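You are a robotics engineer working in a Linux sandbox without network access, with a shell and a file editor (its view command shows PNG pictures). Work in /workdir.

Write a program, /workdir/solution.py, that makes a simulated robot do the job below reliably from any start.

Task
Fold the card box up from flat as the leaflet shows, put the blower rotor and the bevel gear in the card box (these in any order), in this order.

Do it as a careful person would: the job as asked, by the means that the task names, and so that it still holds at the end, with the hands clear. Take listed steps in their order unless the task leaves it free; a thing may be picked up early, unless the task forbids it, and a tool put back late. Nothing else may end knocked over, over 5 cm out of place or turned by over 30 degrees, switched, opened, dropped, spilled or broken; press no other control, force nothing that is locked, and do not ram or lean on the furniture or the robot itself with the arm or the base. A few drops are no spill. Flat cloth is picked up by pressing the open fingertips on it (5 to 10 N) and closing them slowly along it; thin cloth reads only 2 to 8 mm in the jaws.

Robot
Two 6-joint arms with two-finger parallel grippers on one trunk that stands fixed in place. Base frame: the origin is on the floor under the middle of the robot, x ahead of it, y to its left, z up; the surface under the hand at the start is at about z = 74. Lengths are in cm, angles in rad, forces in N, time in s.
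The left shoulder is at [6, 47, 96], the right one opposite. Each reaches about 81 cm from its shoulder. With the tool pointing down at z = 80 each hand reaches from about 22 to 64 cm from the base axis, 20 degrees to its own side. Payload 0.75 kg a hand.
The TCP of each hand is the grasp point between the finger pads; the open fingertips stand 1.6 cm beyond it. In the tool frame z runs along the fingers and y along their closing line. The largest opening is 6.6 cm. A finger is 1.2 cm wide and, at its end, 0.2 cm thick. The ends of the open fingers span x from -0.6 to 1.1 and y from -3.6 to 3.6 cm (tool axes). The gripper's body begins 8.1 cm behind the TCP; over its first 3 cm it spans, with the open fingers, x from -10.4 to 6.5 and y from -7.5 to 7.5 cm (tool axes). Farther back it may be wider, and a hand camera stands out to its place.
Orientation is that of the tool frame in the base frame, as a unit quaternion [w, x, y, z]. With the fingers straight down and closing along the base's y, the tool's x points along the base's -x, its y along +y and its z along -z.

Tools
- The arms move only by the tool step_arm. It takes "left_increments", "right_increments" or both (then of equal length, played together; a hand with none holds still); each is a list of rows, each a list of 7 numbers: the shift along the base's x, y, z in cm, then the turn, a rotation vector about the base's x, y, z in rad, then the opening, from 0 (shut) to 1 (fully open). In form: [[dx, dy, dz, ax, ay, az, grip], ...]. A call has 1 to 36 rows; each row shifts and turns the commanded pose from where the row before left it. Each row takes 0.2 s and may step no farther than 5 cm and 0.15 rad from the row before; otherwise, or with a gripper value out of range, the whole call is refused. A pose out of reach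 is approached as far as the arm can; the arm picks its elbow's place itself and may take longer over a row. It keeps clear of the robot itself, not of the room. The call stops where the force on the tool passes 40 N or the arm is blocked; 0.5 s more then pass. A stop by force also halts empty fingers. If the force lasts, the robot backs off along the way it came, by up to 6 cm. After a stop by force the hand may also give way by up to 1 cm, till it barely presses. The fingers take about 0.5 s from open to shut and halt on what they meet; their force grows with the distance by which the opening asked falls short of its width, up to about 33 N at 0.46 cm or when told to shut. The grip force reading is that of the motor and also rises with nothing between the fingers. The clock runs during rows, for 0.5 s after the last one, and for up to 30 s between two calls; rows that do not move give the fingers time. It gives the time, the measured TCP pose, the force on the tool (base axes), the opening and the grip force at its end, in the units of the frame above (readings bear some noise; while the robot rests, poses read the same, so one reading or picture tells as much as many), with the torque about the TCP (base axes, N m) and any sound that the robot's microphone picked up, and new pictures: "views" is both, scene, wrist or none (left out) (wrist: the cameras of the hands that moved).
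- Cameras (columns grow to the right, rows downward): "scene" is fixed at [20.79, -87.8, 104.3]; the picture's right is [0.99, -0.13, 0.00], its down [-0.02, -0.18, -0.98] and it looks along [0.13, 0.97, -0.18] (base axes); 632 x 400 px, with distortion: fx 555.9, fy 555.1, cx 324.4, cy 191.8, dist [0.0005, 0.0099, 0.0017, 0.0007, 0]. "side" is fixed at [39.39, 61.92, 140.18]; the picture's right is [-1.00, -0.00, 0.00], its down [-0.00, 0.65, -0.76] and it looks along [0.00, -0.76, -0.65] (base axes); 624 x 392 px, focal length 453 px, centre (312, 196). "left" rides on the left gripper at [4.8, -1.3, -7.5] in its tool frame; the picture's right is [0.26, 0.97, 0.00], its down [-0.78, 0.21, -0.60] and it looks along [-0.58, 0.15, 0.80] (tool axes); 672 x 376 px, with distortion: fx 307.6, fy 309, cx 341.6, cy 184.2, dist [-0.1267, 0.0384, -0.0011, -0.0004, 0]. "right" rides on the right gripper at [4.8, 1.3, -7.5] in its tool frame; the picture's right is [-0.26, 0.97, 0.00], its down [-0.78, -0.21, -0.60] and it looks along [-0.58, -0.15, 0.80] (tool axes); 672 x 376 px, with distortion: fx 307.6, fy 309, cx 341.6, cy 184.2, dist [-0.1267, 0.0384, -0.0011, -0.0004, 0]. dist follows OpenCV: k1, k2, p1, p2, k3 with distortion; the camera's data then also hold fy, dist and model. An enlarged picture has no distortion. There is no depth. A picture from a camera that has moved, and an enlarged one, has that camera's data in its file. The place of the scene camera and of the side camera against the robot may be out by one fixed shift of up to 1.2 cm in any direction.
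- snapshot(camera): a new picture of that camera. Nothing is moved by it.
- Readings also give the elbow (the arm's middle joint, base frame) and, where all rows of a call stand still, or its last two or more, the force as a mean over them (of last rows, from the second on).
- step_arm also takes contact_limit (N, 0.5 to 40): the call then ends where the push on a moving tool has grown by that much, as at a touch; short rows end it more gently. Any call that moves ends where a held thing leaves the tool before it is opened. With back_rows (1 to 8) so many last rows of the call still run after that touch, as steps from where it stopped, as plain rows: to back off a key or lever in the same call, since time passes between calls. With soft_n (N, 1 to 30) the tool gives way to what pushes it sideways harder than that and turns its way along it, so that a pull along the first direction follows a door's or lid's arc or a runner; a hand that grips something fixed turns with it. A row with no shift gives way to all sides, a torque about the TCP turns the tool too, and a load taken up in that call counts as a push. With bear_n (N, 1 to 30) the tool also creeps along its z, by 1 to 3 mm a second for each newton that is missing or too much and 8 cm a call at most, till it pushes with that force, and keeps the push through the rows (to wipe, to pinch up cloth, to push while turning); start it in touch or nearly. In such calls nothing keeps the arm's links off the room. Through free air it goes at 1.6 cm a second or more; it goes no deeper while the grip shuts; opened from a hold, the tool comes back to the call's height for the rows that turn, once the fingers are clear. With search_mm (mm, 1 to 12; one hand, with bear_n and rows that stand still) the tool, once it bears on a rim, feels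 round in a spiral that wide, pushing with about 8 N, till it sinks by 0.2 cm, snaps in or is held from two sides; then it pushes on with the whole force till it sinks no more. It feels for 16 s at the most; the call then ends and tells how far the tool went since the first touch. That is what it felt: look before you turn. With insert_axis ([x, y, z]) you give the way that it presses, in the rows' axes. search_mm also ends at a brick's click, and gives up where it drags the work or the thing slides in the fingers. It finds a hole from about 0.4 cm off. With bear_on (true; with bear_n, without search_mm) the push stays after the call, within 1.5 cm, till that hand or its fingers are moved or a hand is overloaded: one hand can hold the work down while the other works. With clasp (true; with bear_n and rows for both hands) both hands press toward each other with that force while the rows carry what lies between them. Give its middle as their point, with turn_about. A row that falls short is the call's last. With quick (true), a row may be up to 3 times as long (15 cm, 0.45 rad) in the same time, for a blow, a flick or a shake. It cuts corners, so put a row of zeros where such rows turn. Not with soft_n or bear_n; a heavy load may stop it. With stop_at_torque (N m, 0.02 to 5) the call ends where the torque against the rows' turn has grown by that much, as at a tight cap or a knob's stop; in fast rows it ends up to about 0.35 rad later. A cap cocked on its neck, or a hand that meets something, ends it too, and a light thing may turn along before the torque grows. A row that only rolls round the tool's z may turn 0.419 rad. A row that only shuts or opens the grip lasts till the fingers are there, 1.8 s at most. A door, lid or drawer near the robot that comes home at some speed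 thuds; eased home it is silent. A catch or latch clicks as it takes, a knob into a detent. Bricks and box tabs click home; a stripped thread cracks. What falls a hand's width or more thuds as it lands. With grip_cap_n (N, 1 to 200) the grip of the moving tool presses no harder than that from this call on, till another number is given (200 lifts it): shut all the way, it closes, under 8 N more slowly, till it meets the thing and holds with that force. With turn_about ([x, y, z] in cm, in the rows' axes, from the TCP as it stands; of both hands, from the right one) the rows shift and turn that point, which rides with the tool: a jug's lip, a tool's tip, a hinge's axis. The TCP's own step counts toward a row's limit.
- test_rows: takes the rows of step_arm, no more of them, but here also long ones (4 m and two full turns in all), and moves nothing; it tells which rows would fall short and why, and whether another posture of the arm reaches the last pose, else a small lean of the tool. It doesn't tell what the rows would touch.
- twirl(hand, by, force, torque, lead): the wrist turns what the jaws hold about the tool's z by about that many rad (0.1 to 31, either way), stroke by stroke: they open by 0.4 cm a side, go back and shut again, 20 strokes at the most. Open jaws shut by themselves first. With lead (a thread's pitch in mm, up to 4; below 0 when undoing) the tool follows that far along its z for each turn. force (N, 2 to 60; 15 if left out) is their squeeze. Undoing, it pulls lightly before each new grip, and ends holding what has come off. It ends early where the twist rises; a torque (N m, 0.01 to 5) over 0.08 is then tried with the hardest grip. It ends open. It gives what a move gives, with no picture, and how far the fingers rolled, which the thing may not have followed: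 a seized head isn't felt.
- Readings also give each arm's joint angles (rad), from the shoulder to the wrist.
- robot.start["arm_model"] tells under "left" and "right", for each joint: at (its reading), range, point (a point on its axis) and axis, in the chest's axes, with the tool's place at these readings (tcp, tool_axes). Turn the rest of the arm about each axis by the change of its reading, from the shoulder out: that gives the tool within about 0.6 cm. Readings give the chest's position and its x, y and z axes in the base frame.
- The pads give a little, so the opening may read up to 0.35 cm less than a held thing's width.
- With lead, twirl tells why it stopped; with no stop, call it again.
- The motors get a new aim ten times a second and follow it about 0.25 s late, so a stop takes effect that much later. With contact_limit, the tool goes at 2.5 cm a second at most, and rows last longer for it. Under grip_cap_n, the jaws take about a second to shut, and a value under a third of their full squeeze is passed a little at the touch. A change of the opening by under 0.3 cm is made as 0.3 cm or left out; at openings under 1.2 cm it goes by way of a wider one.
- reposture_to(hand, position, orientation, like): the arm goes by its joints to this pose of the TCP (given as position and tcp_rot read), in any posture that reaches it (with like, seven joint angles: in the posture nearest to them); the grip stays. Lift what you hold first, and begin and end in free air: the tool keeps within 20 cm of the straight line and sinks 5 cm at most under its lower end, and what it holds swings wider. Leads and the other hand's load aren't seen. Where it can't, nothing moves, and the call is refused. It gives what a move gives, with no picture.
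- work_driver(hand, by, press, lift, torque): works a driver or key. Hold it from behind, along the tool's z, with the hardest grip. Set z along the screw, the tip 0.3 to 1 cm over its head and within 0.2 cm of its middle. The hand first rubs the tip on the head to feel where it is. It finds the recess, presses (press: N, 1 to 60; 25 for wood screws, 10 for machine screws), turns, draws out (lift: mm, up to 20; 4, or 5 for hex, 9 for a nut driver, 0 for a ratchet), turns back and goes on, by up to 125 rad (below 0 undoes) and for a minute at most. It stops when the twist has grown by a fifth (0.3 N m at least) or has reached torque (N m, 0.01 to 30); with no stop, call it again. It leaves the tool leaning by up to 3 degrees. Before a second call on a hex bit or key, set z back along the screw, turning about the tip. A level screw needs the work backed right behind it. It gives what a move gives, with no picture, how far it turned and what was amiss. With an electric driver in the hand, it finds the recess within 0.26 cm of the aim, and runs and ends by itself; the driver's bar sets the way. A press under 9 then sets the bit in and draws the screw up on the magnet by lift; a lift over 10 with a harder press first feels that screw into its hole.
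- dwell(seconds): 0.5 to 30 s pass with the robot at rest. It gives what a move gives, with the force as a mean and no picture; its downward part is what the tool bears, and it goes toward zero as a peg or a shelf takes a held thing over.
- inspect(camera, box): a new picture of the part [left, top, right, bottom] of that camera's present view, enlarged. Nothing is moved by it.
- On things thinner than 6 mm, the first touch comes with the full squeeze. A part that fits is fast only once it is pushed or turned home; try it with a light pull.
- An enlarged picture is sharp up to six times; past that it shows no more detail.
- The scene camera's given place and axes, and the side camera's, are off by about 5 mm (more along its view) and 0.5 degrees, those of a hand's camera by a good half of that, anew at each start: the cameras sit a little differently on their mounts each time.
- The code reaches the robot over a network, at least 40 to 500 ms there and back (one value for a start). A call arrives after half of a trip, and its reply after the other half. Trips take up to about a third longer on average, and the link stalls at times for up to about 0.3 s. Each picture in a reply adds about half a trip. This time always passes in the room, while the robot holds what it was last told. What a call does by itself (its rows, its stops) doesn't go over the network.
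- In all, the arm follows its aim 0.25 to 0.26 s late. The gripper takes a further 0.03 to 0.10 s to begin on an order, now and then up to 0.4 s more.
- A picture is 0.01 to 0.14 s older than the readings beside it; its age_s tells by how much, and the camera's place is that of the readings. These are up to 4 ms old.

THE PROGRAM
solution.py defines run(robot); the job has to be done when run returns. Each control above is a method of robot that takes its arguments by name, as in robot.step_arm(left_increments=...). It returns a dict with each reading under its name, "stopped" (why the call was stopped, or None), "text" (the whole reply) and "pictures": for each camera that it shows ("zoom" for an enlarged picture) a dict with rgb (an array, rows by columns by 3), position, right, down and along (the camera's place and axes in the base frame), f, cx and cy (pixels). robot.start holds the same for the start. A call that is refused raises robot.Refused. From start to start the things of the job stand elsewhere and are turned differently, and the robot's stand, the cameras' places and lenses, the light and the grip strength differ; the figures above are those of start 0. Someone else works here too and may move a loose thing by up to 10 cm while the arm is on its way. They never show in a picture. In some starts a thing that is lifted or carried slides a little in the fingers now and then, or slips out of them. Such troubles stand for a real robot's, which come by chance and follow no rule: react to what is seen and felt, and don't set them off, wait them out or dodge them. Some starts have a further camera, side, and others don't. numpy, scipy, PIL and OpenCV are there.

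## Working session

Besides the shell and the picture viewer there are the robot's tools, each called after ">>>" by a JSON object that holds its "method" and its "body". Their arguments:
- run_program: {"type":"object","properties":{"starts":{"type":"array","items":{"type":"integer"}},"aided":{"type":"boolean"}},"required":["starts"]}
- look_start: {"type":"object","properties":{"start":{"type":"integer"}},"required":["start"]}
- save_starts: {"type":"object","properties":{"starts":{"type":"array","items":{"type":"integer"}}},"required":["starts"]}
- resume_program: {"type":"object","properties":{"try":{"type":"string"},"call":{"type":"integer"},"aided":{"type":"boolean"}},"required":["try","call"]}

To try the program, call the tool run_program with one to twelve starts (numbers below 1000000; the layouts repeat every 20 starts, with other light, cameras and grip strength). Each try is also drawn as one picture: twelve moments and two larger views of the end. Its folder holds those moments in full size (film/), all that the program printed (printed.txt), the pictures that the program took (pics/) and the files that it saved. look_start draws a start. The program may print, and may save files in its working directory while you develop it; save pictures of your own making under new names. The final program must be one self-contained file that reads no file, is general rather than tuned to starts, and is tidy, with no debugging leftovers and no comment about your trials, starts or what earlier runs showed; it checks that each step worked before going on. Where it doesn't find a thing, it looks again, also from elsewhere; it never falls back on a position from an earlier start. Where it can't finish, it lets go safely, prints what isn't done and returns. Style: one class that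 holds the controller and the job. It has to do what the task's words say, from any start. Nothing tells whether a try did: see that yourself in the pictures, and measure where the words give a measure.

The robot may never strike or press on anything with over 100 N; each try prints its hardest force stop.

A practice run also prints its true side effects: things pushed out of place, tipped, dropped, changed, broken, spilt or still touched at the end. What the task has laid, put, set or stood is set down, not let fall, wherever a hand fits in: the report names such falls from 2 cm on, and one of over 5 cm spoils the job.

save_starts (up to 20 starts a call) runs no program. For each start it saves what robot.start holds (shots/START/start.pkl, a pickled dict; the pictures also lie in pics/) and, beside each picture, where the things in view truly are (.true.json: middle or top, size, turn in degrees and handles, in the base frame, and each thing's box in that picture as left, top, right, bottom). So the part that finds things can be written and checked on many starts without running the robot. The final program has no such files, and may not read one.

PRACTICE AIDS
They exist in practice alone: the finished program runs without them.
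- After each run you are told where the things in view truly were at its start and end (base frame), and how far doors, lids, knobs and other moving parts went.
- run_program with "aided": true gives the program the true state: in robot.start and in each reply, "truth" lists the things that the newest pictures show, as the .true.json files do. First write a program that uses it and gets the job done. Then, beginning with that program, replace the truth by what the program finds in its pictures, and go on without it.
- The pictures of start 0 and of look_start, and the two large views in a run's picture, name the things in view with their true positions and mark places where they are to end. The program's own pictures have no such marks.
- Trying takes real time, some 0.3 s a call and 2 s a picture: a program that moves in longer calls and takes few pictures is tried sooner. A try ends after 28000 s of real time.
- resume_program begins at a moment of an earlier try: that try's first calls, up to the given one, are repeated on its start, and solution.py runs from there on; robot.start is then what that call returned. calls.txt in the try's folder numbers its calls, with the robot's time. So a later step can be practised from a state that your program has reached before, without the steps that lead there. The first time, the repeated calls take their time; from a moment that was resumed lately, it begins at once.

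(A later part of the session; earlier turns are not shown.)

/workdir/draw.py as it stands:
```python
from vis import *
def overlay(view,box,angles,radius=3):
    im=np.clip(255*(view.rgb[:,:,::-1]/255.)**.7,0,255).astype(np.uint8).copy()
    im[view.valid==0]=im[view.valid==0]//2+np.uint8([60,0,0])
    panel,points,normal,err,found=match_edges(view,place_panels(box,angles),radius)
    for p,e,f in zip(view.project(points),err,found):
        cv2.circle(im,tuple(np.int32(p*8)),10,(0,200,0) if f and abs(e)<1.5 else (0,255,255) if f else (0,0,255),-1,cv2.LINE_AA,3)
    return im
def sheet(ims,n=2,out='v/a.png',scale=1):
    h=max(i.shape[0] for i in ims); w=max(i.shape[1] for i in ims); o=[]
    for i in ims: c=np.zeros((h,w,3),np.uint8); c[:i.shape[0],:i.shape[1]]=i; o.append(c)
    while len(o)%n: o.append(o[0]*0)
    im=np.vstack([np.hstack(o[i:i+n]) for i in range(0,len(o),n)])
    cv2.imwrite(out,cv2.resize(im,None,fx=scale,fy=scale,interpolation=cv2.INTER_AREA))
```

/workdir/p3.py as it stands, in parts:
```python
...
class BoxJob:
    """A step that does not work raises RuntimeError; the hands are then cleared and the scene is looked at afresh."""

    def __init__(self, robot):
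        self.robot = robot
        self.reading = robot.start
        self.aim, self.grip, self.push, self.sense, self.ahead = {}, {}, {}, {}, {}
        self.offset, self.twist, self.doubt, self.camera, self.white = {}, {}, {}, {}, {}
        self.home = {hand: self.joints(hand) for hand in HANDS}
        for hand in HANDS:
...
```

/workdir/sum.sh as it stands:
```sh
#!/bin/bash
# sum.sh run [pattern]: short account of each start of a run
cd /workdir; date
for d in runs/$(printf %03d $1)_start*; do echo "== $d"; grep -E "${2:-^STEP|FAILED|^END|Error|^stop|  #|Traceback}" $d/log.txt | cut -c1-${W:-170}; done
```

>>> {"method": "run_program", "body": {"starts": [1,2,4,5,6,7,13,14], "aided": true}}

```text
start 1: the program ran to its end; ended at 670 s after 422 calls; force stops 0; side effects: none; picture: runs/079_start1/film.png
truly, at the start (base frame, cm): card box middle [38.7, 23.0, 74.1], turned -101.0 degrees; blower rotor middle [25.9, -7.7, 75.7], turned -149.0 degrees; card box inside top [39.1, 22.9, 74.3], turned -101.0 degrees; bevel gear middle [30.0, -14.5, 75.6], turned -149.0 degrees; card box right inner wall middle [34.8, 2.4, 74.1], turned to 0.0 degrees (shut 90.0, open 0.0); order tray middle [28.0, -11.1, 74.6], turned -149.0 degrees; card box right wall top middle [35.4, 5.8, 74.1], turned to 0.0 degrees (shut 90.0, open 0.0); card box right outer wall middle [36.1, 9.2, 74.1], turned to 0.0 degrees (shut 90.0, open 0.0); card box right back ear middle [45.7, 7.9, 74.1], turned to 0.0 degrees (shut 90.0, open 0.0); card box left outer wall middle [41.4, 36.7, 74.1], turned to 0.0 degrees (shut 90.0, open 0.0); card box left wall top middle [42.1, 40.1, 74.1], turned to 0.0 degrees (shut 90.0, open 0.0); card box right front ear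 middle [26.7, 11.6, 74.1], turned to 0.0 degrees (shut 90.0, open 0.0); card box left front ear middle [31.8, 38.0, 74.1], turned to 0.0 degrees (shut 90.0, open 0.0); card box left inner wall middle [42.7, 43.5, 74.1], turned to 0.0 degrees (shut 90.0, open 0.0); card box left back ear middle [50.8, 34.4, 74.1], turned to 0.0 degrees (shut 90.0, open 0.0); card box front wall middle [29.1, 24.8, 74.1], turned to 0.0 degrees (shut 90.0, open 0.0)
truly, at the end (base frame, cm): card box middle [32.4, 10.5, 74.1], turned -93.0 degrees; blower rotor middle [32.6, 12.0, 75.6], turned 119.0 degrees; card box inside top [32.8, 10.5, 74.3], turned -93.0 degrees; bevel gear middle [32.3, 6.3, 75.5], turned 128.0 degrees; card box left wall top middle [33.0, 21.0, 80.5], turned to 88.6 degrees (shut 90.0, open 0.0); card box left front ear middle [29.1, 21.2, 77.4], turned to 89.5 degrees (shut 90.0, open 0.0); card box left outer wall middle [33.0, 21.3, 77.3], turned to 89.5 degrees (shut 90.0, open 0.0); card box left inner wall middle [33.0, 20.6, 77.4], turned to 90.7 degrees (shut 90.0, open 0.0); card box left back ear middle [36.7, 20.8, 77.2], turned to 89.6 degrees (shut 90.0, open 0.0); card box front wall middle [25.5, 10.9, 77.3], turned to 85.3 degrees (shut 90.0, open 0.0); card box back wall middle [39.1, 10.1, 77.3], turned to 88.6 degrees (shut 90.0, open 0.0); order tray middle [28.0, -10.3, 74.6], turned -148.0 degrees; folded teal t-shirt middle [52.2, -25.0, 79.2], turned -90.0 degrees; card box right wall top middle [31.8, 0.0, 80.5], turned to 83.1 degrees (shut 90.0, open 0.0); folded teal t-shirt middle [53.3, -25.1, 77.1], turned -89.0 degrees; folded teal t-shirt middle [52.5, -24.8, 75.0], turned -91.0 degrees
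truly, parts that move: card box right inner wall turns from 90 (shut) to 0 (open) degrees: 0 at the start, 0 to 108.5 on the way, 96.2 at the end; card box right wall top turns from 90 (shut) to 0 (open) degrees: 0 at the start, 0 to 86 on the way, 83.1 at the end; card box right outer wall turns from 90 (shut) to 0 (open) degrees: 0 at the start, 0 to 90.4 on the way, 89.6 at the end; card box right back ear turns from 90 (shut) to 0 (open) degrees: 0 at the start, -14.8 to 145 on the way, 89.6 at the end; card box left outer wall turns from 90 (shut) to 0 (open) degrees: 0 at the start, 0 to 90.4 on the way, 89.5 at the end; card box left wall top turns from 90 (shut) to 0 (open) degrees: 0 at the start, 0 to 95.1 on the way, 88.6 at the end; card box right front ear turns from 90 (shut) to 0 (open) degrees: 0 at the start, -4.4 to 149.6 on the way, 89.5 at the end; card box left front ear turns from 90 (shut) to 0 (open) degrees: 0 at the start, -4.4 to 138.9 on the way, 89.5 at the end
The box is folded and both parts are in it.

start 2: the program ran to its end; ended at 569 s after 289 calls; force stops 0; side effects: om tray was pushed out of place; picture: runs/079_start2/film.png
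truly, at the start (base frame, cm): card box middle [41.0, 17.5, 74.1], turned -110.0 degrees; blower rotor middle [34.1, -12.5, 75.7], turned -86.0 degrees; card box inside top [41.3, 17.3, 74.3], turned -110.0 degrees; bevel gear middle [42.1, -11.8, 75.6], turned -86.0 degrees; card box front wall middle [31.7, 20.8, 74.1], turned to 0.0 degrees (shut 90.0, open 0.0); card box right inner wall middle [33.8, -2.2, 74.1], turned to 0.0 degrees (shut 90.0, open 0.0); card box left front ear middle [36.5, 33.4, 74.1], turned to 0.0 degrees (shut 90.0, open 0.0); card box right wall top middle [35.0, 1.0, 74.1], turned to 0.0 degrees (shut 90.0, open 0.0); card box left outer wall middle [45.8, 30.6, 74.1], turned to 0.0 degrees (shut 90.0, open 0.0); order tray middle [38.1, -12.2, 74.6], turned -86.0 degrees; card box back wall middle [50.2, 14.1, 74.1], turned to 0.0 degrees (shut 90.0, open 0.0); card box right front ear middle [27.3, 8.1, 74.1], turned to 0.0 degrees (shut 90.0, open 0.0); card box right outer wall middle [36.2, 4.3, 74.1], turned to 0.0 degrees (shut 90.0, open 0.0); card box left wall top middle [46.9, 33.9, 74.1], turned to 0.0 degrees (shut 90.0, open 0.0); card box left back ear middle [54.7, 26.8, 74.1], turned to 0.0 degrees (shut 90.0, open 0.0); card box left inner wall middle [48.1, 37.1, 74.1], turned to 0.0 degrees (shut 90.0, open 0.0)
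truly, at the end (base frame, cm): card box middle [32.4, 17.8, 74.2], turned -90.0 degrees; blower rotor middle [36.3, -18.3, 75.7], turned -77.0 degrees; card box inside top [32.8, 17.8, 74.3], turned -90.0 degrees; bevel gear middle [44.1, -16.5, 75.6], turned -77.0 degrees; card box right front ear middle [28.4, 7.3, 77.4], turned to 89.9 degrees (shut 90.0, open 0.0); card box right back ear middle [36.2, 7.3, 77.4], turned to 90.7 degrees (shut 90.0, open 0.0); card box right outer wall middle [32.3, 3.8, 74.2], turned to -0.0 degrees (shut 90.0, open 0.0); card box right wall top middle [32.3, 0.3, 74.2], turned to 0.2 degrees (shut 90.0, open 0.0); card box front wall middle [25.5, 17.8, 77.3], turned to 84.9 degrees (shut 90.0, open 0.0); card box right inner wall middle [32.3, -3.1, 74.2], turned to -0.0 degrees (shut 90.0, open 0.0); card box back wall middle [39.3, 17.7, 77.3], turned to 86.2 degrees (shut 90.0, open 0.0); order tray middle [40.2, -17.4, 74.6], turned -77.0 degrees; card box left front ear middle [28.6, 28.3, 77.4], turned to 90.6 degrees (shut 90.0, open 0.0); card box left back ear middle [36.4, 28.3, 77.4], turned to 89.5 degrees (shut 90.0, open 0.0); card box left outer wall middle [32.5, 31.8, 74.2], turned to 0.1 degrees (shut 90.0, open 0.0); folded teal t-shirt middle [62.2, -30.0, 79.2], turned -90.0 degrees
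truly, parts that move: card box front wall turns from 90 (shut) to 0 (open) degrees: 0 at the start, 0 to 142.9 on the way, 84.9 at the end; card box right inner wall turns from 90 (shut) to 0 (open) degrees: 0 at the start, 0 to 0 on the way, -0 at the end; card box left front ear turns from 90 (shut) to 0 (open) degrees: 0 at the start, -18.1 to 152.4 on the way, 90.6 at the end; card box right wall top turns from 90 (shut) to 0 (open) degrees: 0 at the start, 0 to 0.3 on the way, 0.2 at the end; card box left outer wall turns from 90 (shut) to 0 (open) degrees: 0 at the start, 0 to 0.6 on the way, 0.1 at the end; card box back wall turns from 90 (shut) to 0 (open) degrees: 0 at the start, 0 to 143.9 on the way, 86.2 at the end; card box right front ear turns from 90 (shut) to 0 (open) degrees: 0 at the start, -18.1 to 151.7 on the way, 89.9 at the end; card box right outer wall turns from 90 (shut) to 0 (open) degrees: 0 at the start, 0 to 3.5 on the way, -0 at the end

start 4: the program ran to its end; ended at 428 s after 234 calls; force stops 0; side effects: none; picture: runs/079_start4/film.png
truly, at the start (base frame, cm): card box middle [30.8, 16.9, 74.1], turned -103.0 degrees; blower rotor middle [26.4, -15.2, 75.7], turned -105.0 degrees; card box inside top [31.1, 16.8, 74.3], turned -103.0 degrees; bevel gear middle [34.2, -17.4, 75.6], turned -105.0 degrees; box leaflet middle [61.3, 18.8, 87.3], turned -105.0 degrees; card box left back ear middle [43.3, 27.8, 74.1], turned to 0.0 degrees (shut 90.0, open 0.0); card box back wall middle [40.3, 14.6, 74.1], turned to 0.0 degrees (shut 90.0, open 0.0); card box left outer wall middle [34.0, 30.5, 74.1], turned to 0.0 degrees (shut 90.0, open 0.0); card box left wall top middle [34.8, 33.9,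 74.1], turned to 0.0 degrees (shut 90.0, open 0.0); card box left inner wall middle [35.5, 37.3, 74.1], turned to 0.0 degrees (shut 90.0, open 0.0); card box left front ear middle [24.4, 32.2, 74.1], turned to 0.0 degrees (shut 90.0, open 0.0); card box right inner wall middle [26.0, -3.5, 74.1], turned to 0.0 degrees (shut 90.0, open 0.0); card box front wall middle [21.2, 19.1, 74.1], turned to 0.0 degrees (shut 90.0, open 0.0); card box right back ear middle [37.1, 1.5, 74.1], turned to 0.0 degrees (shut 90.0, open 0.0); card box right wall top middle [26.8, -0.1, 74.1], turned to 0.0 degrees (shut 90.0, open 0.0); card box right outer wall middle [27.6, 3.3, 74.1], turned to 0.0 degrees (shut 90.0, open 0.0)
truly, at the end (base frame, cm): card box middle [39.1, 17.3, 74.1], turned -91.0 degrees; blower rotor middle [26.4, -15.2, 75.7], turned -105.0 degrees; card box inside top [39.5, 17.3, 74.3], turned -91.0 degrees; bevel gear middle [34.2, -17.4, 75.6], turned -105.0 degrees; card box right front ear middle [31.2, 4.0, 77.1], turned to -7.4 degrees (shut 90.0, open 0.0); card box front wall middle [31.9, 17.4, 77.3], turned to 79.7 degrees (shut 90.0, open 0.0); order tray middle [30.3, -16.3, 74.6], turned -105.0 degrees; card box right outer wall middle [38.8, 3.3, 74.2], turned to 0.0 degrees (shut 90.0, open 0.0); card box right wall top middle [38.7, -0.2, 74.2], turned to 0.3 degrees (shut 90.0, open 0.0); card box right back ear middle [46.0, 3.7, 77.1], turned to -7.7 degrees (shut 90.0, open 0.0); card box right inner wall middle [38.6, -3.6, 74.2], turned to -0.0 degrees (shut 90.0, open 0.0); folded teal t-shirt middle [52.2, -30.0, 79.2], turned -90.0 degrees; card box back wall middle [45.9, 17.2, 77.3], turned to 86.8 degrees (shut 90.0, open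 0.0); folded teal t-shirt middle [53.3, -30.1, 77.1], turned -89.0 degrees; card box left front ear middle [35.1, 27.8, 77.7], turned to 90.8 degrees (shut 90.0, open 0.0); folded teal t-shirt middle [52.5, -29.7, 75.0], turned -91.0 degrees
truly, parts that move: card box left back ear turns from 90 (shut) to 0 (open) degrees: 0 at the start, -24.6 to 149.8 on the way, 89 at the end; card box back wall turns from 90 (shut) to 0 (open) degrees: 0 at the start, 0 to 145.2 on the way, 86.8 at the end; card box left outer wall turns from 90 (shut) to 0 (open) degrees: 0 at the start, -0.1 to 0.1 on the way, 0 at the end; card box left wall top turns from 90 (shut) to 0 (open) degrees: 0 at the start, 0 to 0.2 on the way, 0.1 at the end; card box left inner wall turns from 90 (shut) to 0 (open) degrees: 0 at the start, -0.1 to 0 on the way, -0.1 at the end; card box left front ear turns from 90 (shut) to 0 (open) degrees: 0 at the start, -19.1 to 152.6 on the way, 90.8 at the end; card box right inner wall turns from 90 (shut) to 0 (open) degrees: 0 at the start, 0 to 0 on the way, -0 at the end; card box front wall turns from 90 (shut) to 0 (open) degrees: 0 at the start, 0 to 143.2 on the way, 79.7 at the end

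start 5: the program ran to its end; ended at 503 s after 308 calls; force stops 0; side effects: none; picture: runs/079_start5/film.png
truly, at the start (base frame, cm): card box middle [42.6, 13.8, 74.1], turned -64.0 degrees; blower rotor middle [39.5, -24.9, 75.7], turned -79.0 degrees; card box inside top [43.0, 14.0, 74.3], turned -64.0 degrees; bevel gear middle [47.4, -23.4, 75.6], turned -79.0 degrees; order tray middle [43.5, -24.1, 74.6], turned -79.0 degrees; card box front wall middle [33.8, 9.4, 74.1], turned to 0.0 degrees (shut 90.0, open 0.0); card box left front ear middle [28.0, 21.6, 74.1], turned to 0.0 degrees (shut 90.0, open 0.0); card box left outer wall middle [36.4, 26.3, 74.1], turned to 0.0 degrees (shut 90.0, open 0.0); card box left wall top middle [34.9, 29.5, 74.1], turned to 0.0 degrees (shut 90.0, open 0.0); card box right front ear middle [39.9, -2.6, 74.1], turned to 0.0 degrees (shut 90.0, open 0.0); card box back wall middle [51.4, 18.1, 74.1], turned to 0.0 degrees (shut 90.0, open 0.0); card box left inner wall middle [33.4, 32.6, 74.1], turned to 0.0 degrees (shut 90.0, open 0.0); card box right outer wall middle [48.8, 1.2, 74.1], turned to 0.0 degrees (shut 90.0, open 0.0); card box right inner wall middle [51.8, -5.0, 74.1], turned to 0.0 degrees (shut 90.0, open 0.0); card box left back ear middle [45.3, 30.1, 74.1], turned to 0.0 degrees (shut 90.0, open 0.0); card box right wall top middle [50.3, -1.9, 74.1], turned to 0.0 degrees (shut 90.0, open 0.0)
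truly, at the end (base frame, cm): card box middle [32.5, 17.2, 74.1], turned -92.0 degrees; blower rotor middle [39.5, -24.9, 75.7], turned -79.0 degrees; card box inside top [32.9, 17.2, 74.3], turned -92.0 degrees; bevel gear middle [47.4, -23.4, 75.6], turned -79.0 degrees; card box right front ear middle [27.7, 7.0, 77.8], turned to 92.2 degrees (shut 90.0, open 0.0); card box right back ear middle [35.9, 6.7, 77.3], turned to 92.5 degrees (shut 90.0, open 0.0); card box right outer wall middle [32.0, 3.2, 74.2], turned to 0.0 degrees (shut 90.0, open 0.0); card box right wall top middle [31.9, -0.3, 74.2], turned to 0.2 degrees (shut 90.0, open 0.0); card box front wall middle [25.1, 17.4, 77.2], turned to 76.8 degrees (shut 90.0, open 0.0); card box right inner wall middle [31.7, -3.7, 74.2], turned to -0.0 degrees (shut 90.0, open 0.0); card box back wall middle [39.2, 17.0, 77.3], turned to 88.2 degrees (shut 90.0, open 0.0); order tray middle [43.5, -24.1, 74.6], turned -79.0 degrees; card box left front ear middle [28.4, 27.9, 77.8], turned to 89.3 degrees (shut 90.0, open 0.0); card box left back ear middle [36.6, 27.5, 77.3], turned to 91.1 degrees (shut 90.0, open 0.0); card box left outer wall middle [33.0, 31.2, 74.2], turned to 0.0 degrees (shut 90.0, open 0.0); folded teal t-shirt middle [62.2, -40.0, 79.2], turned -90.0 degrees
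truly, parts that move: card box front wall turns from 90 (shut) to 0 (open) degrees: 0 at the start, 0 to 142.2 on the way, 76.8 at the end; card box left front ear turns from 90 (shut) to 0 (open) degrees: 0 at the start, -16 to 150.5 on the way, 89.3 at the end; card box left outer wall turns from 90 (shut) to 0 (open) degrees: 0 at the start, 0 to 0.6 on the way, 0 at the end; card box left wall top turns from 90 (shut) to 0 (open) degrees: 0 at the start, 0 to 0.2 on the way, 0.1 at the end; card box right front ear turns from 90 (shut) to 0 (open) degrees: 0 at the start, -16 to 154.9 on the way, 92.2 at the end; card box back wall turns from 90 (shut) to 0 (open) degrees: 0 at the start, 0 to 147 on the way, 88.2 at the end; card box left inner wall turns from 90 (shut) to 0 (open) degrees: 0 at the start, 0 to 0 on the way, -0 at the end; card box right outer wall turns from 90 (shut) to 0 (open) degrees: 0 at the start, 0 to 4.2 on the way, 0 at the end

start 6: the program ran to its end; ended at 711 s after 426 calls; force stops 0; side effects: none; picture: runs/079_start6/film.png
truly, at the start (base frame, cm): card box middle [42.0, 9.5, 74.1], turned -93.0 degrees; blower rotor middle [34.2, -25.7, 75.7], turned -148.0 degrees; card box inside top [42.4, 9.5, 74.3], turned -93.0 degrees; bevel gear middle [38.4, -32.5, 75.6], turned -148.0 degrees; card box front wall middle [32.2, 10.1, 74.1], turned to 0.0 degrees (shut 90.0, open 0.0); card box right inner wall middle [40.8, -11.4, 74.1], turned to 0.0 degrees (shut 90.0, open 0.0); order tray middle [36.3, -29.1, 74.6], turned -148.0 degrees; card box right front ear middle [31.5, -3.4, 74.1], turned to 0.0 degrees (shut 90.0, open 0.0); card box right wall top middle [41.0, -7.9, 74.1], turned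 to 0.0 degrees (shut 90.0, open 0.0); card box right outer wall middle [41.2, -4.5, 74.1], turned to 0.0 degrees (shut 90.0, open 0.0); card box back wall middle [51.8, 9.0, 74.1], turned to 0.0 degrees (shut 90.0, open 0.0); card box left front ear middle [33.1, 23.5, 74.1], turned to 0.0 degrees (shut 90.0, open 0.0); card box left outer wall middle [42.8, 23.5, 74.1], turned to 0.0 degrees (shut 90.0, open 0.0); card box right back ear middle [50.9, -4.5, 74.1], turned to 0.0 degrees (shut 90.0, open 0.0); card box left wall top middle [43.0, 27.0, 74.1], turned to 0.0 degrees (shut 90.0, open 0.0); card box left back ear middle [52.4, 22.4, 74.1], turned to 0.0 degrees (shut 90.0, open 0.0)
truly, at the end (base frame, cm): card box middle [33.2, 7.6, 74.1], turned -91.0 degrees; blower rotor middle [33.3, 9.4, 75.6], turned -144.0 degrees; card box inside top [33.6, 7.6, 74.3], turned -91.0 degrees; bevel gear middle [33.3, 4.2, 75.5], turned -143.0 degrees; card box left wall top middle [33.3, 18.1, 80.5], turned to 87.3 degrees (shut 90.0, open 0.0); card box left outer wall middle [33.3, 18.5, 77.3], turned to 89.5 degrees (shut 90.0, open 0.0); card box left front ear middle [29.5, 18.2, 77.3], turned to 89.6 degrees (shut 90.0, open 0.0); card box left inner wall middle [33.3, 17.7, 77.4], turned to 92.0 degrees (shut 90.0, open 0.0); card box left back ear middle [37.0, 18.1, 77.2], turned to 89.6 degrees (shut 90.0, open 0.0); order tray middle [37.0, -29.1, 74.6], turned -147.0 degrees; card box right wall top middle [33.1, -2.9, 80.5], turned to 83.6 degrees (shut 90.0, open 0.0); card box front wall middle [26.4, 7.7, 77.3], turned to 87.2 degrees (shut 90.0, open 0.0); card box back wall middle [39.9, 7.5, 77.3], turned to 89.4 degrees (shut 90.0, open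 0.0); card box right outer wall middle [33.1, -3.2, 77.3], turned to 89.6 degrees (shut 90.0, open 0.0); card box right front ear middle [29.3, -2.9, 77.3], turned to 89.6 degrees (shut 90.0, open 0.0); card box right inner wall middle [33.1, -2.5, 77.4], turned to 95.7 degrees (shut 90.0, open 0.0)
truly, parts that move: card box front wall turns from 90 (shut) to 0 (open) degrees: 0 at the start, 0 to 139.6 on the way, 87.2 at the end; card box right inner wall turns from 90 (shut) to 0 (open) degrees: 0 at the start, 0 to 109.6 on the way, 95.7 at the end; card box right front ear turns from 90 (shut) to 0 (open) degrees: 0 at the start, -9.9 to 140.6 on the way, 89.6 at the end; card box right wall top turns from 90 (shut) to 0 (open) degrees: 0 at the start, 0 to 93.3 on the way, 83.6 at the end; card box right outer wall turns from 90 (shut) to 0 (open) degrees: 0 at the start, 0 to 90.5 on the way, 89.6 at the end; card box back wall turns from 90 (shut) to 0 (open) degrees: 0 at the start, 0 to 144.6 on the way, 89.4 at the end; card box left front ear turns from 90 (shut) to 0 (open) degrees: 0 at the start, -9.9 to 145.2 on the way, 89.6 at the end; card box left outer wall turns from 90 (shut) to 0 (open) degrees: 0 at the start, 0 to 90.4 on the way, 89.5 at the end
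The box is folded and both parts are in it.

start 7: the program ran to its end; ended at 634 s after 378 calls; force stops 0; side effects: none; picture: runs/079_start7/film.png
truly, at the start (base frame, cm): card box middle [40.1, 1.0, 74.1], turned -98.0 degrees; blower rotor middle [27.1, -32.9, 75.7], turned -64.0 degrees; card box inside top [40.5, 0.9, 74.3], turned -98.0 degrees; bevel gear middle [34.3, -29.4, 75.6], turned -64.0 degrees; order tray middle [30.7, -31.2, 74.6], turned -64.0 degrees; card box front wall middle [30.4, 2.3, 74.1], turned to 0.0 degrees (shut 90.0, open 0.0); card box right inner wall middle [37.2, -19.8, 74.1], turned to 0.0 degrees (shut 90.0, open 0.0); card box right front ear middle [28.7, -11.1, 74.1], turned to 0.0 degrees (shut 90.0, open 0.0); card box right wall top middle [37.7, -16.4, 74.1], turned to 0.0 degrees (shut 90.0, open 0.0); card box left front ear middle [32.4, 15.7, 74.1], turned to 0.0 degrees (shut 90.0, open 0.0); folded teal t-shirt middle [57.2, -45.0, 79.2], turned -90.0 degrees; card box right outer wall middle [38.2, -12.9, 74.1], turned to 0.0 degrees (shut 90.0, open 0.0); card box left outer wall middle [42.1, 14.8, 74.1], turned to 0.0 degrees (shut 90.0, open 0.0); folded teal t-shirt middle [58.3, -45.1, 77.1], turned -89.0 degrees; card box back wall middle [49.9, -0.4, 74.1], turned to 0.0 degrees (shut 90.0, open 0.0); folded teal t-shirt middle [57.4, -44.8, 75.0], turned -91.0 degrees
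truly, at the end (base frame, cm): card box middle [31.8, 5.9, 74.1], turned -90.0 degrees; blower rotor middle [31.7, 7.9, 75.6], turned -155.0 degrees; card box inside top [32.2, 5.9, 74.3], turned -90.0 degrees; bevel gear middle [31.5, 2.0, 75.5], turned -64.0 degrees; card box left wall top middle [31.8, 16.4, 80.4], turned to 90.8 degrees (shut 90.0, open 0.0); card box left outer wall middle [31.8, 16.8, 77.3], turned to 89.5 degrees (shut 90.0, open 0.0); card box left front ear middle [27.9, 16.4, 77.4], turned to 89.5 degrees (shut 90.0, open 0.0); card box left inner wall middle [31.8, 16.0, 77.3], turned to 88.6 degrees (shut 90.0, open 0.0); card box left back ear middle [35.5, 16.4, 77.3], turned to 89.6 degrees (shut 90.0, open 0.0); order tray middle [30.1, -31.1, 74.6], turned -64.0 degrees; card box right wall top middle [31.8, -4.6, 80.5], turned to 87.3 degrees (shut 90.0, open 0.0); card box front wall middle [24.9, 5.9, 77.3], turned to 86.0 degrees (shut 90.0, open 0.0); card box right outer wall middle [31.8, -5.0, 77.3], turned to 89.5 degrees (shut 90.0, open 0.0); card box right front ear middle [27.9, -4.6, 77.4], turned to 89.5 degrees (shut 90.0, open 0.0); card box back wall middle [38.5, 5.9, 77.3], turned to 88.5 degrees (shut 90.0, open 0.0); card box right inner wall middle [31.8, -4.2, 77.4], turned to 92.1 degrees (shut 90.0, open 0.0)
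truly, parts that move: card box front wall turns from 90 (shut) to 0 (open) degrees: 0 at the start, 0 to 141.8 on the way, 86 at the end; card box right inner wall turns from 90 (shut) to 0 (open) degrees: 0 at the start, 0 to 109.5 on the way, 92.1 at the end; card box right front ear turns from 90 (shut) to 0 (open) degrees: 0 at the start, -14.4 to 149.8 on the way, 89.5 at the end; card box right wall top turns from 90 (shut) to 0 (open) degrees: 0 at the start, 0 to 99 on the way, 87.3 at the end; card box left front ear turns from 90 (shut) to 0 (open) degrees: 0 at the start, -14.4 to 147.9 on the way, 89.5 at the end; card box right outer wall turns from 90 (shut) to 0 (open) degrees: 0 at the start, 0 to 90.5 on the way, 89.5 at the end; card box left outer wall turns from 90 (shut) to 0 (open) degrees: 0 at the start, 0 to 90.4 on the way, 89.5 at the end; card box back wall turns from 90 (shut) to 0 (open) degrees: 0 at the start, 0 to 144.3 on the way, 88.5 at the end
The box is folded and both parts are in it.

start 13: the program ran to its end; ended at 597 s after 374 calls; force stops 0; side effects: none; picture: runs/079_start13/film.png
truly, at the start (base frame, cm): card box middle [35.3, 26.6, 74.1], turned -66.0 degrees; blower rotor middle [22.0, -6.6, 75.7], turned -100.0 degrees; card box inside top [35.6, 26.8, 74.3], turned -66.0 degrees; bevel gear middle [29.9, -7.9, 75.6], turned -100.0 degrees; order tray middle [25.9, -7.2, 74.6], turned -100.0 degrees; card box right front ear middle [31.9, 10.4, 74.1], turned to 0.0 degrees (shut 90.0, open 0.0); card box left back ear middle [38.6, 42.9, 74.1], turned to 0.0 degrees (shut 90.0, open 0.0); card box left outer wall middle [29.5, 39.4, 74.1], turned to 0.0 degrees (shut 90.0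, open 0.0); card box left wall top middle [28.1, 42.6, 74.1], turned to 0.0 degrees (shut 90.0, open 0.0); card box right inner wall middle [43.8, 7.6, 74.1], turned to 0.0 degrees (shut 90.0, open 0.0); card box right wall top middle [42.4, 10.7, 74.1], turned to 0.0 degrees (shut 90.0, open 0.0); card box back wall middle [44.2, 30.7, 74.1], turned to 0.0 degrees (shut 90.0, open 0.0); card box left inner wall middle [26.7, 45.7, 74.1], turned to 0.0 degrees (shut 90.0, open 0.0); card box right outer wall middle [41.0, 13.9, 74.1], turned to 0.0 degrees (shut 90.0, open 0.0); card box front wall middle [26.3, 22.6, 74.1], turned to 0.0 degrees (shut 90.0, open 0.0); card box left front ear middle [20.9, 35.0, 74.1], turned to 0.0 degrees (shut 90.0, open 0.0)
truly, at the end (base frame, cm): card box middle [32.5, 10.5, 74.1], turned -86.0 degrees; blower rotor middle [32.2, 12.0, 75.6], turned 173.0 degrees; card box inside top [32.9, 10.5, 74.3], turned -86.0 degrees; bevel gear middle [32.5, 6.3, 75.5], turned 173.0 degrees; card box left wall top middle [31.7, 20.9, 80.5], turned to 88.2 degrees (shut 90.0, open 0.0); card box left outer wall middle [31.7, 21.3, 77.3], turned to 89.5 degrees (shut 90.0, open 0.0); card box left inner wall middle [31.7, 20.6, 77.4], turned to 91.2 degrees (shut 90.0, open 0.0); card box left front ear middle [27.8, 20.6, 77.4], turned to 89.5 degrees (shut 90.0, open 0.0); card box left back ear middle [35.5, 21.2, 77.3], turned to 89.6 degrees (shut 90.0, open 0.0); card box front wall middle [25.6, 9.9, 77.3], turned to 85.4 degrees (shut 90.0, open 0.0); card box back wall middle [39.3, 11.0, 77.3], turned to 87.5 degrees (shut 90.0, open 0.0); folded teal t-shirt middle [52.2, -25.0, 79.2], turned -90.0 degrees; order tray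 middle [26.3, -8.0, 74.6], turned -98.0 degrees; folded teal t-shirt middle [53.3, -25.1, 77.1], turned -89.0 degrees; card box right wall top middle [33.3, 0.0, 80.5], turned to 87.1 degrees (shut 90.0, open 0.0); folded teal t-shirt middle [52.5, -24.7, 75.0], turned -91.0 degrees
truly, parts that move: card box right front ear turns from 90 (shut) to 0 (open) degrees: 0 at the start, -9.8 to 151.8 on the way, 89.5 at the end; card box left back ear turns from 90 (shut) to 0 (open) degrees: 0 at the start, -13.7 to 150.1 on the way, 89.6 at the end; card box left outer wall turns from 90 (shut) to 0 (open) degrees: 0 at the start, -0.1 to 90.4 on the way, 89.5 at the end; card box left wall top turns from 90 (shut) to 0 (open) degrees: 0 at the start, 0 to 95.8 on the way, 88.2 at the end; card box right inner wall turns from 90 (shut) to 0 (open) degrees: 0 at the start, -0.2 to 109.3 on the way, 92.3 at the end; card box right wall top turns from 90 (shut) to 0 (open) degrees: 0 at the start, -0.2 to 97.6 on the way, 87.1 at the end; card box back wall turns from 90 (shut) to 0 (open) degrees: 0 at the start, 0 to 141.4 on the way, 87.5 at the end; card box left inner wall turns from 90 (shut) to 0 (open) degrees: 0 at the start, -0.1 to 109 on the way, 91.2 at the end
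The box is folded and both parts are in it.

start 14: the program ran to its end; ended at 784 s after 434 calls; force stops 1, the hardest at 51 N; side effects: none; picture: runs/079_start14/film.png
truly, at the start (base frame, cm): card box middle [33.5, 25.0, 74.1], turned -92.0 degrees; blower rotor middle [22.4, -9.6, 75.7], turned 179.0 degrees; card box inside top [33.9, 25.0, 74.3], turned -92.0 degrees; bevel gear middle [22.2, -17.6, 75.6], turned 179.0 degrees; card box back wall middle [43.4, 24.6, 74.1], turned to 0.0 degrees (shut 90.0, open 0.0); card box front wall middle [23.7, 25.4, 74.1], turned to 0.0 degrees (shut 90.0, open 0.0); card box left outer wall middle [34.1, 39.0, 74.1], turned to 0.0 degrees (shut 90.0, open 0.0); card box right inner wall middle [32.7, 4.1, 74.1], turned to 0.0 degrees (shut 90.0, open 0.0); card box left back ear middle [43.8, 38.1, 74.1], turned to 0.0 degrees (shut 90.0, open 0.0); card box right wall top middle [32.8, 7.5, 74.1], turned to 0.0 degrees (shut 90.0, open 0.0); card box left wall top middle [34.3, 42.5, 74.1], turned to 0.0 degrees (shut 90.0, open 0.0); card box right outer wall middle [33.0, 11.0, 74.1], turned to 0.0 degrees (shut 90.0, open 0.0); card box left front ear middle [24.4, 38.9, 74.1], turned to 0.0 degrees (shut 90.0, open 0.0); order tray middle [22.3, -13.6, 74.6], turned 179.0 degrees; card box right back ear middle [42.7, 11.1, 74.1], turned to 0.0 degrees (shut 90.0, open 0.0); card box right front ear middle [23.3, 11.9, 74.1], turned to 0.0 degrees (shut 90.0, open 0.0)
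truly, at the end (base frame, cm): card box middle [33.0, 7.2, 74.1], turned -90.0 degrees; blower rotor middle [32.8, 8.9, 75.6], turned 90.0 degrees; card box inside top [33.4, 7.2, 74.3], turned -90.0 degrees; bevel gear middle [33.0, 3.4, 75.5], turned 91.0 degrees; card box left wall top middle [33.0, 17.7, 80.5], turned to 87.0 degrees (shut 90.0, open 0.0); card box left outer wall middle [33.0, 18.1, 77.3], turned to 89.6 degrees (shut 90.0, open 0.0); card box left front ear middle [29.3, 17.7, 77.3], turned to 89.6 degrees (shut 90.0, open 0.0); card box left inner wall middle [33.0, 17.3, 77.4], turned to 92.3 degrees (shut 90.0, open 0.0); card box left back ear middle [36.8, 17.7, 77.3], turned to 89.6 degrees (shut 90.0, open 0.0); order tray middle [22.3, -15.6, 74.6], turned 178.0 degrees; card box right wall top middle [33.0, -3.3, 80.5], turned to 83.4 degrees (shut 90.0, open 0.0); card box front wall middle [26.3, 7.2, 77.3], turned to 88.1 degrees (shut 90.0, open 0.0); folded teal t-shirt middle [52.2, -25.0, 79.2], turned -90.0 degrees; card box back wall middle [39.7, 7.2, 77.3], turned to 88.5 degrees (shut 90.0, open 0.0); card box right outer wall middle [33.0, -3.6, 77.3], turned to 89.6 degrees (shut 90.0, open 0.0); card box right front ear middle [29.2, -3.3, 77.3], turned to 89.6 degrees (shut 90.0, open 0.0)
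truly, parts that move: card box back wall turns from 90 (shut) to 0 (open) degrees: 0 at the start, 0 to 143.8 on the way, 88.5 at the end; card box front wall turns from 90 (shut) to 0 (open) degrees: 0 at the start, 0 to 142.9 on the way, 88.1 at the end; card box left outer wall turns from 90 (shut) to 0 (open) degrees: 0 at the start, 0 to 90.4 on the way, 89.6 at the end; card box right inner wall turns from 90 (shut) to 0 (open) degrees: 0 at the start, 0 to 109.4 on the way, 95.9 at the end; card box left back ear turns from 90 (shut) to 0 (open) degrees: 0 at the start, -20.7 to 153.7 on the way, 89.6 at the end; card box right wall top turns from 90 (shut) to 0 (open) degrees: 0 at the start, 0 to 95.4 on the way, 83.4 at the end; card box left wall top turns from 90 (shut) to 0 (open) degrees: 0 at the start, 0 to 100 on the way, 87 at the end; card box right outer wall turns from 90 (shut) to 0 (open) degrees: 0 at the start, 0 to 90.5 on the way, 89.6 at the end
The box is folded and both parts are in it.
```

```bash
cd /workdir; W=130 ./sum.sh 79 "FAILED|^END|Error|^stop|  #|Traceback" | grep -v "heard: click" | sed 's/RuntimeError//'; for s in 1 2 4 5 6 7 13 14; do echo $s $(grep ^STEP runs/079_start$s/log.txt | awk '{printf "%s ", $3}' | sed 's/_wall//g; s/_part//g; s/_flap//g;s/fold_//g'); done
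```

```text
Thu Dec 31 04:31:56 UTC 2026
== runs/079_start1
END None F85 B89 rf90 lf90 rb90 lb90 Ro90 Rt83 Ri96 Lo90 Lt89 Li91 box[32.4 10.5 -3. ] t0 [[32.6, 12.0, 75.6], [32.3, 6.3, 75.5]]
== runs/079_start13
  # ["right hand out of reach, approached as far as the arm can: row 14 (row 14: the arm would meet the robot's body; short by 0.8
FAILED ('a pose was out of reach') ['slide_blank:849', 'move:636']  box[33.6 22.5  2. ] t0
END None F85 B88 rf90 lf90 rb90 lb90 Ro90 Rt87 Ri92 Lo90 Lt88 Li91 box[32.5 10.5  4. ] t0 [[32.2, 12.0, 75.6], [32.5, 6.3, 75.5]]
== runs/079_start14
  # ['stops so far: 1, the hardest at 51 N', 'stopped in row 3 (right hand): the force on the tool passed its limit at 51 N (the r
FAILED ('a move was stopped') ['roll_flap:1100', 'move:631'] F88 B88 rf90 lf87 rb90 lb91 Ro90 Rt84 Ri95 Lo0 box[34.   
END None F88 B88 rf90 lf90 rb90 lb90 Ro90 Rt83 Ri96 Lo90 Lt87 Li92 box[33.   7.2  0. ] t0 [[32.8, 8.9, 75.6], [33.0, 3.4, 75.5]]
== runs/079_start2
FAILED ('the box does not look as it should') ['crease_flap:1050', 'view_flap:1024', 'view_end:720', 'look:710', 'adop
FAILED ('the box does not look as it should') ['crease_flap:1050', 'view_flap:1024', 'view_end:720', 'look:710', 'adop
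FAILED ('the box does not look as it should') ['crease_flap:1050', 'view_flap:1024', 'view_end:720', 'look:710', 'adop
FAILED ('the box does not look as it should') ['roll_flap:1080', 'view_flap:1024', 'view_end:720', 'look:710', 'adopt:
FAILED ('the box does not look as it should') ['crease_flap:1050', 'view_flap:1024', 'view_end:720', 'look:710', 'adop
stop
== runs/079_start4
FAILED ('the box does not look as it should') ['fold_ear:994', 'view_end:720', 'look:710', 'adopt:702'] F80 B88 rf-7 l
FAILED ('the box does not look as it should') ['fold_ear:994', 'view_end:720', 'look:710', 'adopt:702'] F80 B89 rf-7 l
FAILED ('the box does not look as it should') ['fold_ear:994', 'view_end:720', 'look:710', 'adopt:702'] F80 B89 rf-7 l
FAILED ('the box does not look as it should') ['fold_ear:994', 'view_end:720', 'look:710', 'adopt:702'] F80 B89 rf-7 l
stop
== runs/079_start5
FAILED ('the box does not look as it should') ['square_walls:974', 'view_end:720', 'look:710', 'adopt:702'] F77 B88 rf
FAILED ('the box does not look as it should') ['square_walls:974', 'view_end:720', 'look:710', 'adopt:702'] F77 B89 rf
FAILED ('the box does not look as it should') ['square_walls:974', 'view_end:720', 'look:710', 'adopt:702'] F77 B89 rf
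FAILED ('the box does not look as it should') ['square_walls:974', 'view_end:720', 'look:710', 'adopt:702'] F77 B90 rf
stop
== runs/079_start6
END None F87 B89 rf90 lf90 rb90 lb90 Ro90 Rt84 Ri96 Lo90 Lt87 Li92 box[33.2  7.6 -1. ] t0 [[33.3, 9.4, 75.6], [33.3, 4.2, 75.5]]
== runs/079_start7
END None F86 B88 rf90 lf90 rb90 lb90 Ro90 Rt87 Ri92 Lo90 Lt91 Li89 box[31.8  5.9  0. ] t0 [[31.7, 7.9, 75.6], [31.5, 2.0, 75.5]]
1 survey slide_blank survey open raise straighten open open raise straighten straighten ear ear ear ear squares crease roll roll roll crease roll pick place pick place
2 survey slide_blank survey open raise straighten open raise ear ear ear ear squares crease survey crease survey crease survey roll survey crease survey crease
4 survey slide_blank survey open raise straighten open raise ear ear ear survey ear survey ear survey ear survey ear
5 survey slide_blank survey open raise straighten open open raise ear ear ear ear ear squares survey squares survey squares survey squares survey squares
6 survey slide_blank survey open raise straighten open raise ear ear ear ear squares crease roll squares roll roll crease roll pick place pick place
7 survey slide_blank survey open raise straighten open raise ear ear ear ear ear ear ear squares crease roll crease roll pick place pick place
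13 survey slide_blank survey open open raise straighten open raise ear ear ear ear squares crease roll crease roll pick place pick place
14 survey slide_blank survey open raise straighten open raise ear ear ear ear squares crease roll squares roll squares roll survey roll crease roll pick place pick place
```

```bash
cd /workdir; for s in 2 4 5; do echo == $s; grep -m2 -B4 FAILED runs/079_start$s/log.txt | cut -c1-190; done
```

```text
== 2
   m[0.3 0.1 0.1] [-4 -7 2] [-3.4 -6.6 4.2] H[-0.3 0.3 -0.1] [2 -0 1] [7.1 3.3 3.3] F91 B88 rf90 lf91 rb91 lb90 Lo1 box[31.2 17.3 -1. ] t0
STEP 14 crease_flap -1 call 216 t395 | F86 B88 rf90 lf91 rb91 lb90 Lo1 box[31.2 17.3 -1. ] t0
 carried t396 l [7.4 2.9 3.3] F [2. 0. 1.] op 0.2/33 | F86 B88 rf90 lf91 rb91 lb90 Lo1 box[31.2 17.3 -1. ] t0
 look35 r 127+270/106 box [-0.6  0.4  1.4] dz -0.25 w [0.8 0.5 0.4] F86 B86 rf82 lf88 rb91 lb84 Rt-1 Ri-1
FAILED RuntimeError('the box does not look as it should') ['crease_flap:1050', 'view_flap:1024', 'view_end:720', 'look:710', 'adopt:702'] F86 B88 rf90 lf91 rb91 lb90 Lo1 box[31.2 17.3 -1. ] 
--
 look41 l 40+181/119 box [-0.  -0.5 -0. ] dz -0.38 w [ 0.5 -1.  -3.3] F83 B85 rf82 lf85 rb91 lb83
 pinched t430 l [6.9 3.3 3.1] F [-2.  1.  2.] op 0.2/33 | F85 B89 rf90 lf91 rb91 lb90 Lo0 box[31.1 17.3 -1. ] t0
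 carried t431 l [6.9 3.3 3.1] F [-3.  1.  6.] op 0.2/33 | F85 B89 rf90 lf91 rb91 lb90 Lo0 box[31.1 17.4 -2. ] t0
 look42 r 110+273/105 box [-0.4 -0.4  0.8] dz -0.03 w [-1.3  0.6  0.4] F83 B85 rf83 lf85 rb92 lb83 Ro4 Rt-1 Ri-2
FAILED RuntimeError('the box does not look as it should') ['crease_flap:1050', 'view_flap:1024', 'view_end:720', 'look:710', 'adopt:702'] F85 B89 rf90 lf91 rb91 lb90 Lo0 box[31.1 17.4 -2. ] 
== 4
 look29 l 63+155/112 box [ 0.2 -0.2 -0.3] dz 0.05 w [-1.3  2.5  5.6] F77 B81 lf89 rb-8 lb85
 pinched t312 l [6.9 3.2 3.3] F [-6.  2.  2.] op 0.2/33 | F80 B88 rf-7 lf91 rb-4 lb89 box[40.5 16.9 -4. ] t0
 carried t315 l [7.1 3.3 3.3] F [ 5. -1.  3.] op 0.2/33 | F80 B88 rf-7 lf91 rb-8 lb89 box[38.4 17.3  1. ] t0
 look30 r 124+259/96 box [-0.6  0.1  0.5] dz -0.03 w [-0.6  1.9 -1.9] F78 B85 rf-6 lf89 rb-8 lb85
FAILED RuntimeError('the box does not look as it should') ['fold_ear:994', 'view_end:720', 'look:710', 'adopt:702'] F80 B88 rf-7 lf91 rb-8 lb89 box[38.4 17.3  1. ] t0
--
 look36 l 46+171/102 box [-0.1 -0.2 -1.2] dz 0.01 w [-1.2  3.4  5.7] F79 B86 rf-5 lf84 rb-8 lb83
 pinched t345 l [7.  3.3 3.4] F [-5.  3.  1.] op 0.2/33 | F80 B89 rf-7 lf91 rb-8 lb89 box[38.7 17.3  0. ] t0
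 carried t346 l [7.  3.3 3.4] F [-2.  3. 10.] op 0.2/33 | F80 B89 rf-7 lf91 rb-8 lb89 box[38.7 17.3  0. ] t0
 look37 r 129+258/93 box [-0.1 -0.   0.2] dz -0.16 w [-1.   1.1 -2.7] F78 B89 rf-7 lf84 rb-8 lb83
FAILED RuntimeError('the box does not look as it should') ['fold_ear:994', 'view_end:720', 'look:710', 'adopt:702'] F80 B89 rf-7 lf91 rb-8 lb89 box[38.7 17.3  0. ] t0
== 5
 look37 r 30+215/106 29+213/100 32+213/99 box [-0.7  0.5  6. ] dz -0.40 w [-2.  -5.8  7.6] F72 B89 rf85 lf87 rb90 lb84
STEP 15 square_walls -1 call 249 t381 | F77 B88 rf92 lf90 rb93 lb91 Lo1 box[32.3 16.5 -7. ] t0
 carried t382 l [7.9 2.2 3.2] F [ 2. -1.  3.] op 0.2/33 | F77 B88 rf92 lf89 rb93 lb91 Lo1 box[32.3 16.5 -7. ] t0
 look38 r 122+187/78 box [-0.9  0.9  5.2] dz -0.30 w [-2.  -5.9  7.6] F72 B87 rf85 lf87 rb90 lb84
FAILED RuntimeError('the box does not look as it should') ['square_walls:974', 'view_end:720', 'look:710', 'adopt:702'] F77 B88 rf92 lf89 rb93 lb91 Lo1 box[32.3 16.5 -7. ] t0
--
 look44 l 8+169/109 box [ 0.  -0.3  1.1] dz -0.34 w [ 0.6 -0.7  1.4] F75 B87 rf85 lf87 rb91 lb84
 pinched t412 l [7.1 3.3 3.3] F [-2.  1.  2.] op 0.2/33 | F77 B89 rf92 lf89 rb93 lb91 Lo1 box[32.4 16.5 -7. ] t0
 carried t414 l [6.9 3.3 3.2] F [ 3. -4.  2.] op 0.2/33 | F77 B89 rf92 lf89 rb93 lb91 Lo0 box[32.5 17.3 -2. ] t0
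 look45 r 127+174/71 box [-0.9  0.6  5.5] dz -0.24 w [-2.4 -5.8  7.5] F72 B88 rf85 lf87 rb91 lb84
FAILED RuntimeError('the box does not look as it should') ['square_walls:974', 'view_end:720', 'look:710', 'adopt:702'] F77 B89 rf92 lf89 rb93 lb91 Lo0 box[32.3 17.4 -2. ] t0
```

```bash
cd /workdir; python3 t14.py 79:2:35 79:4:30 79:5:38 >/dev/null
```

```text
(no output)
```

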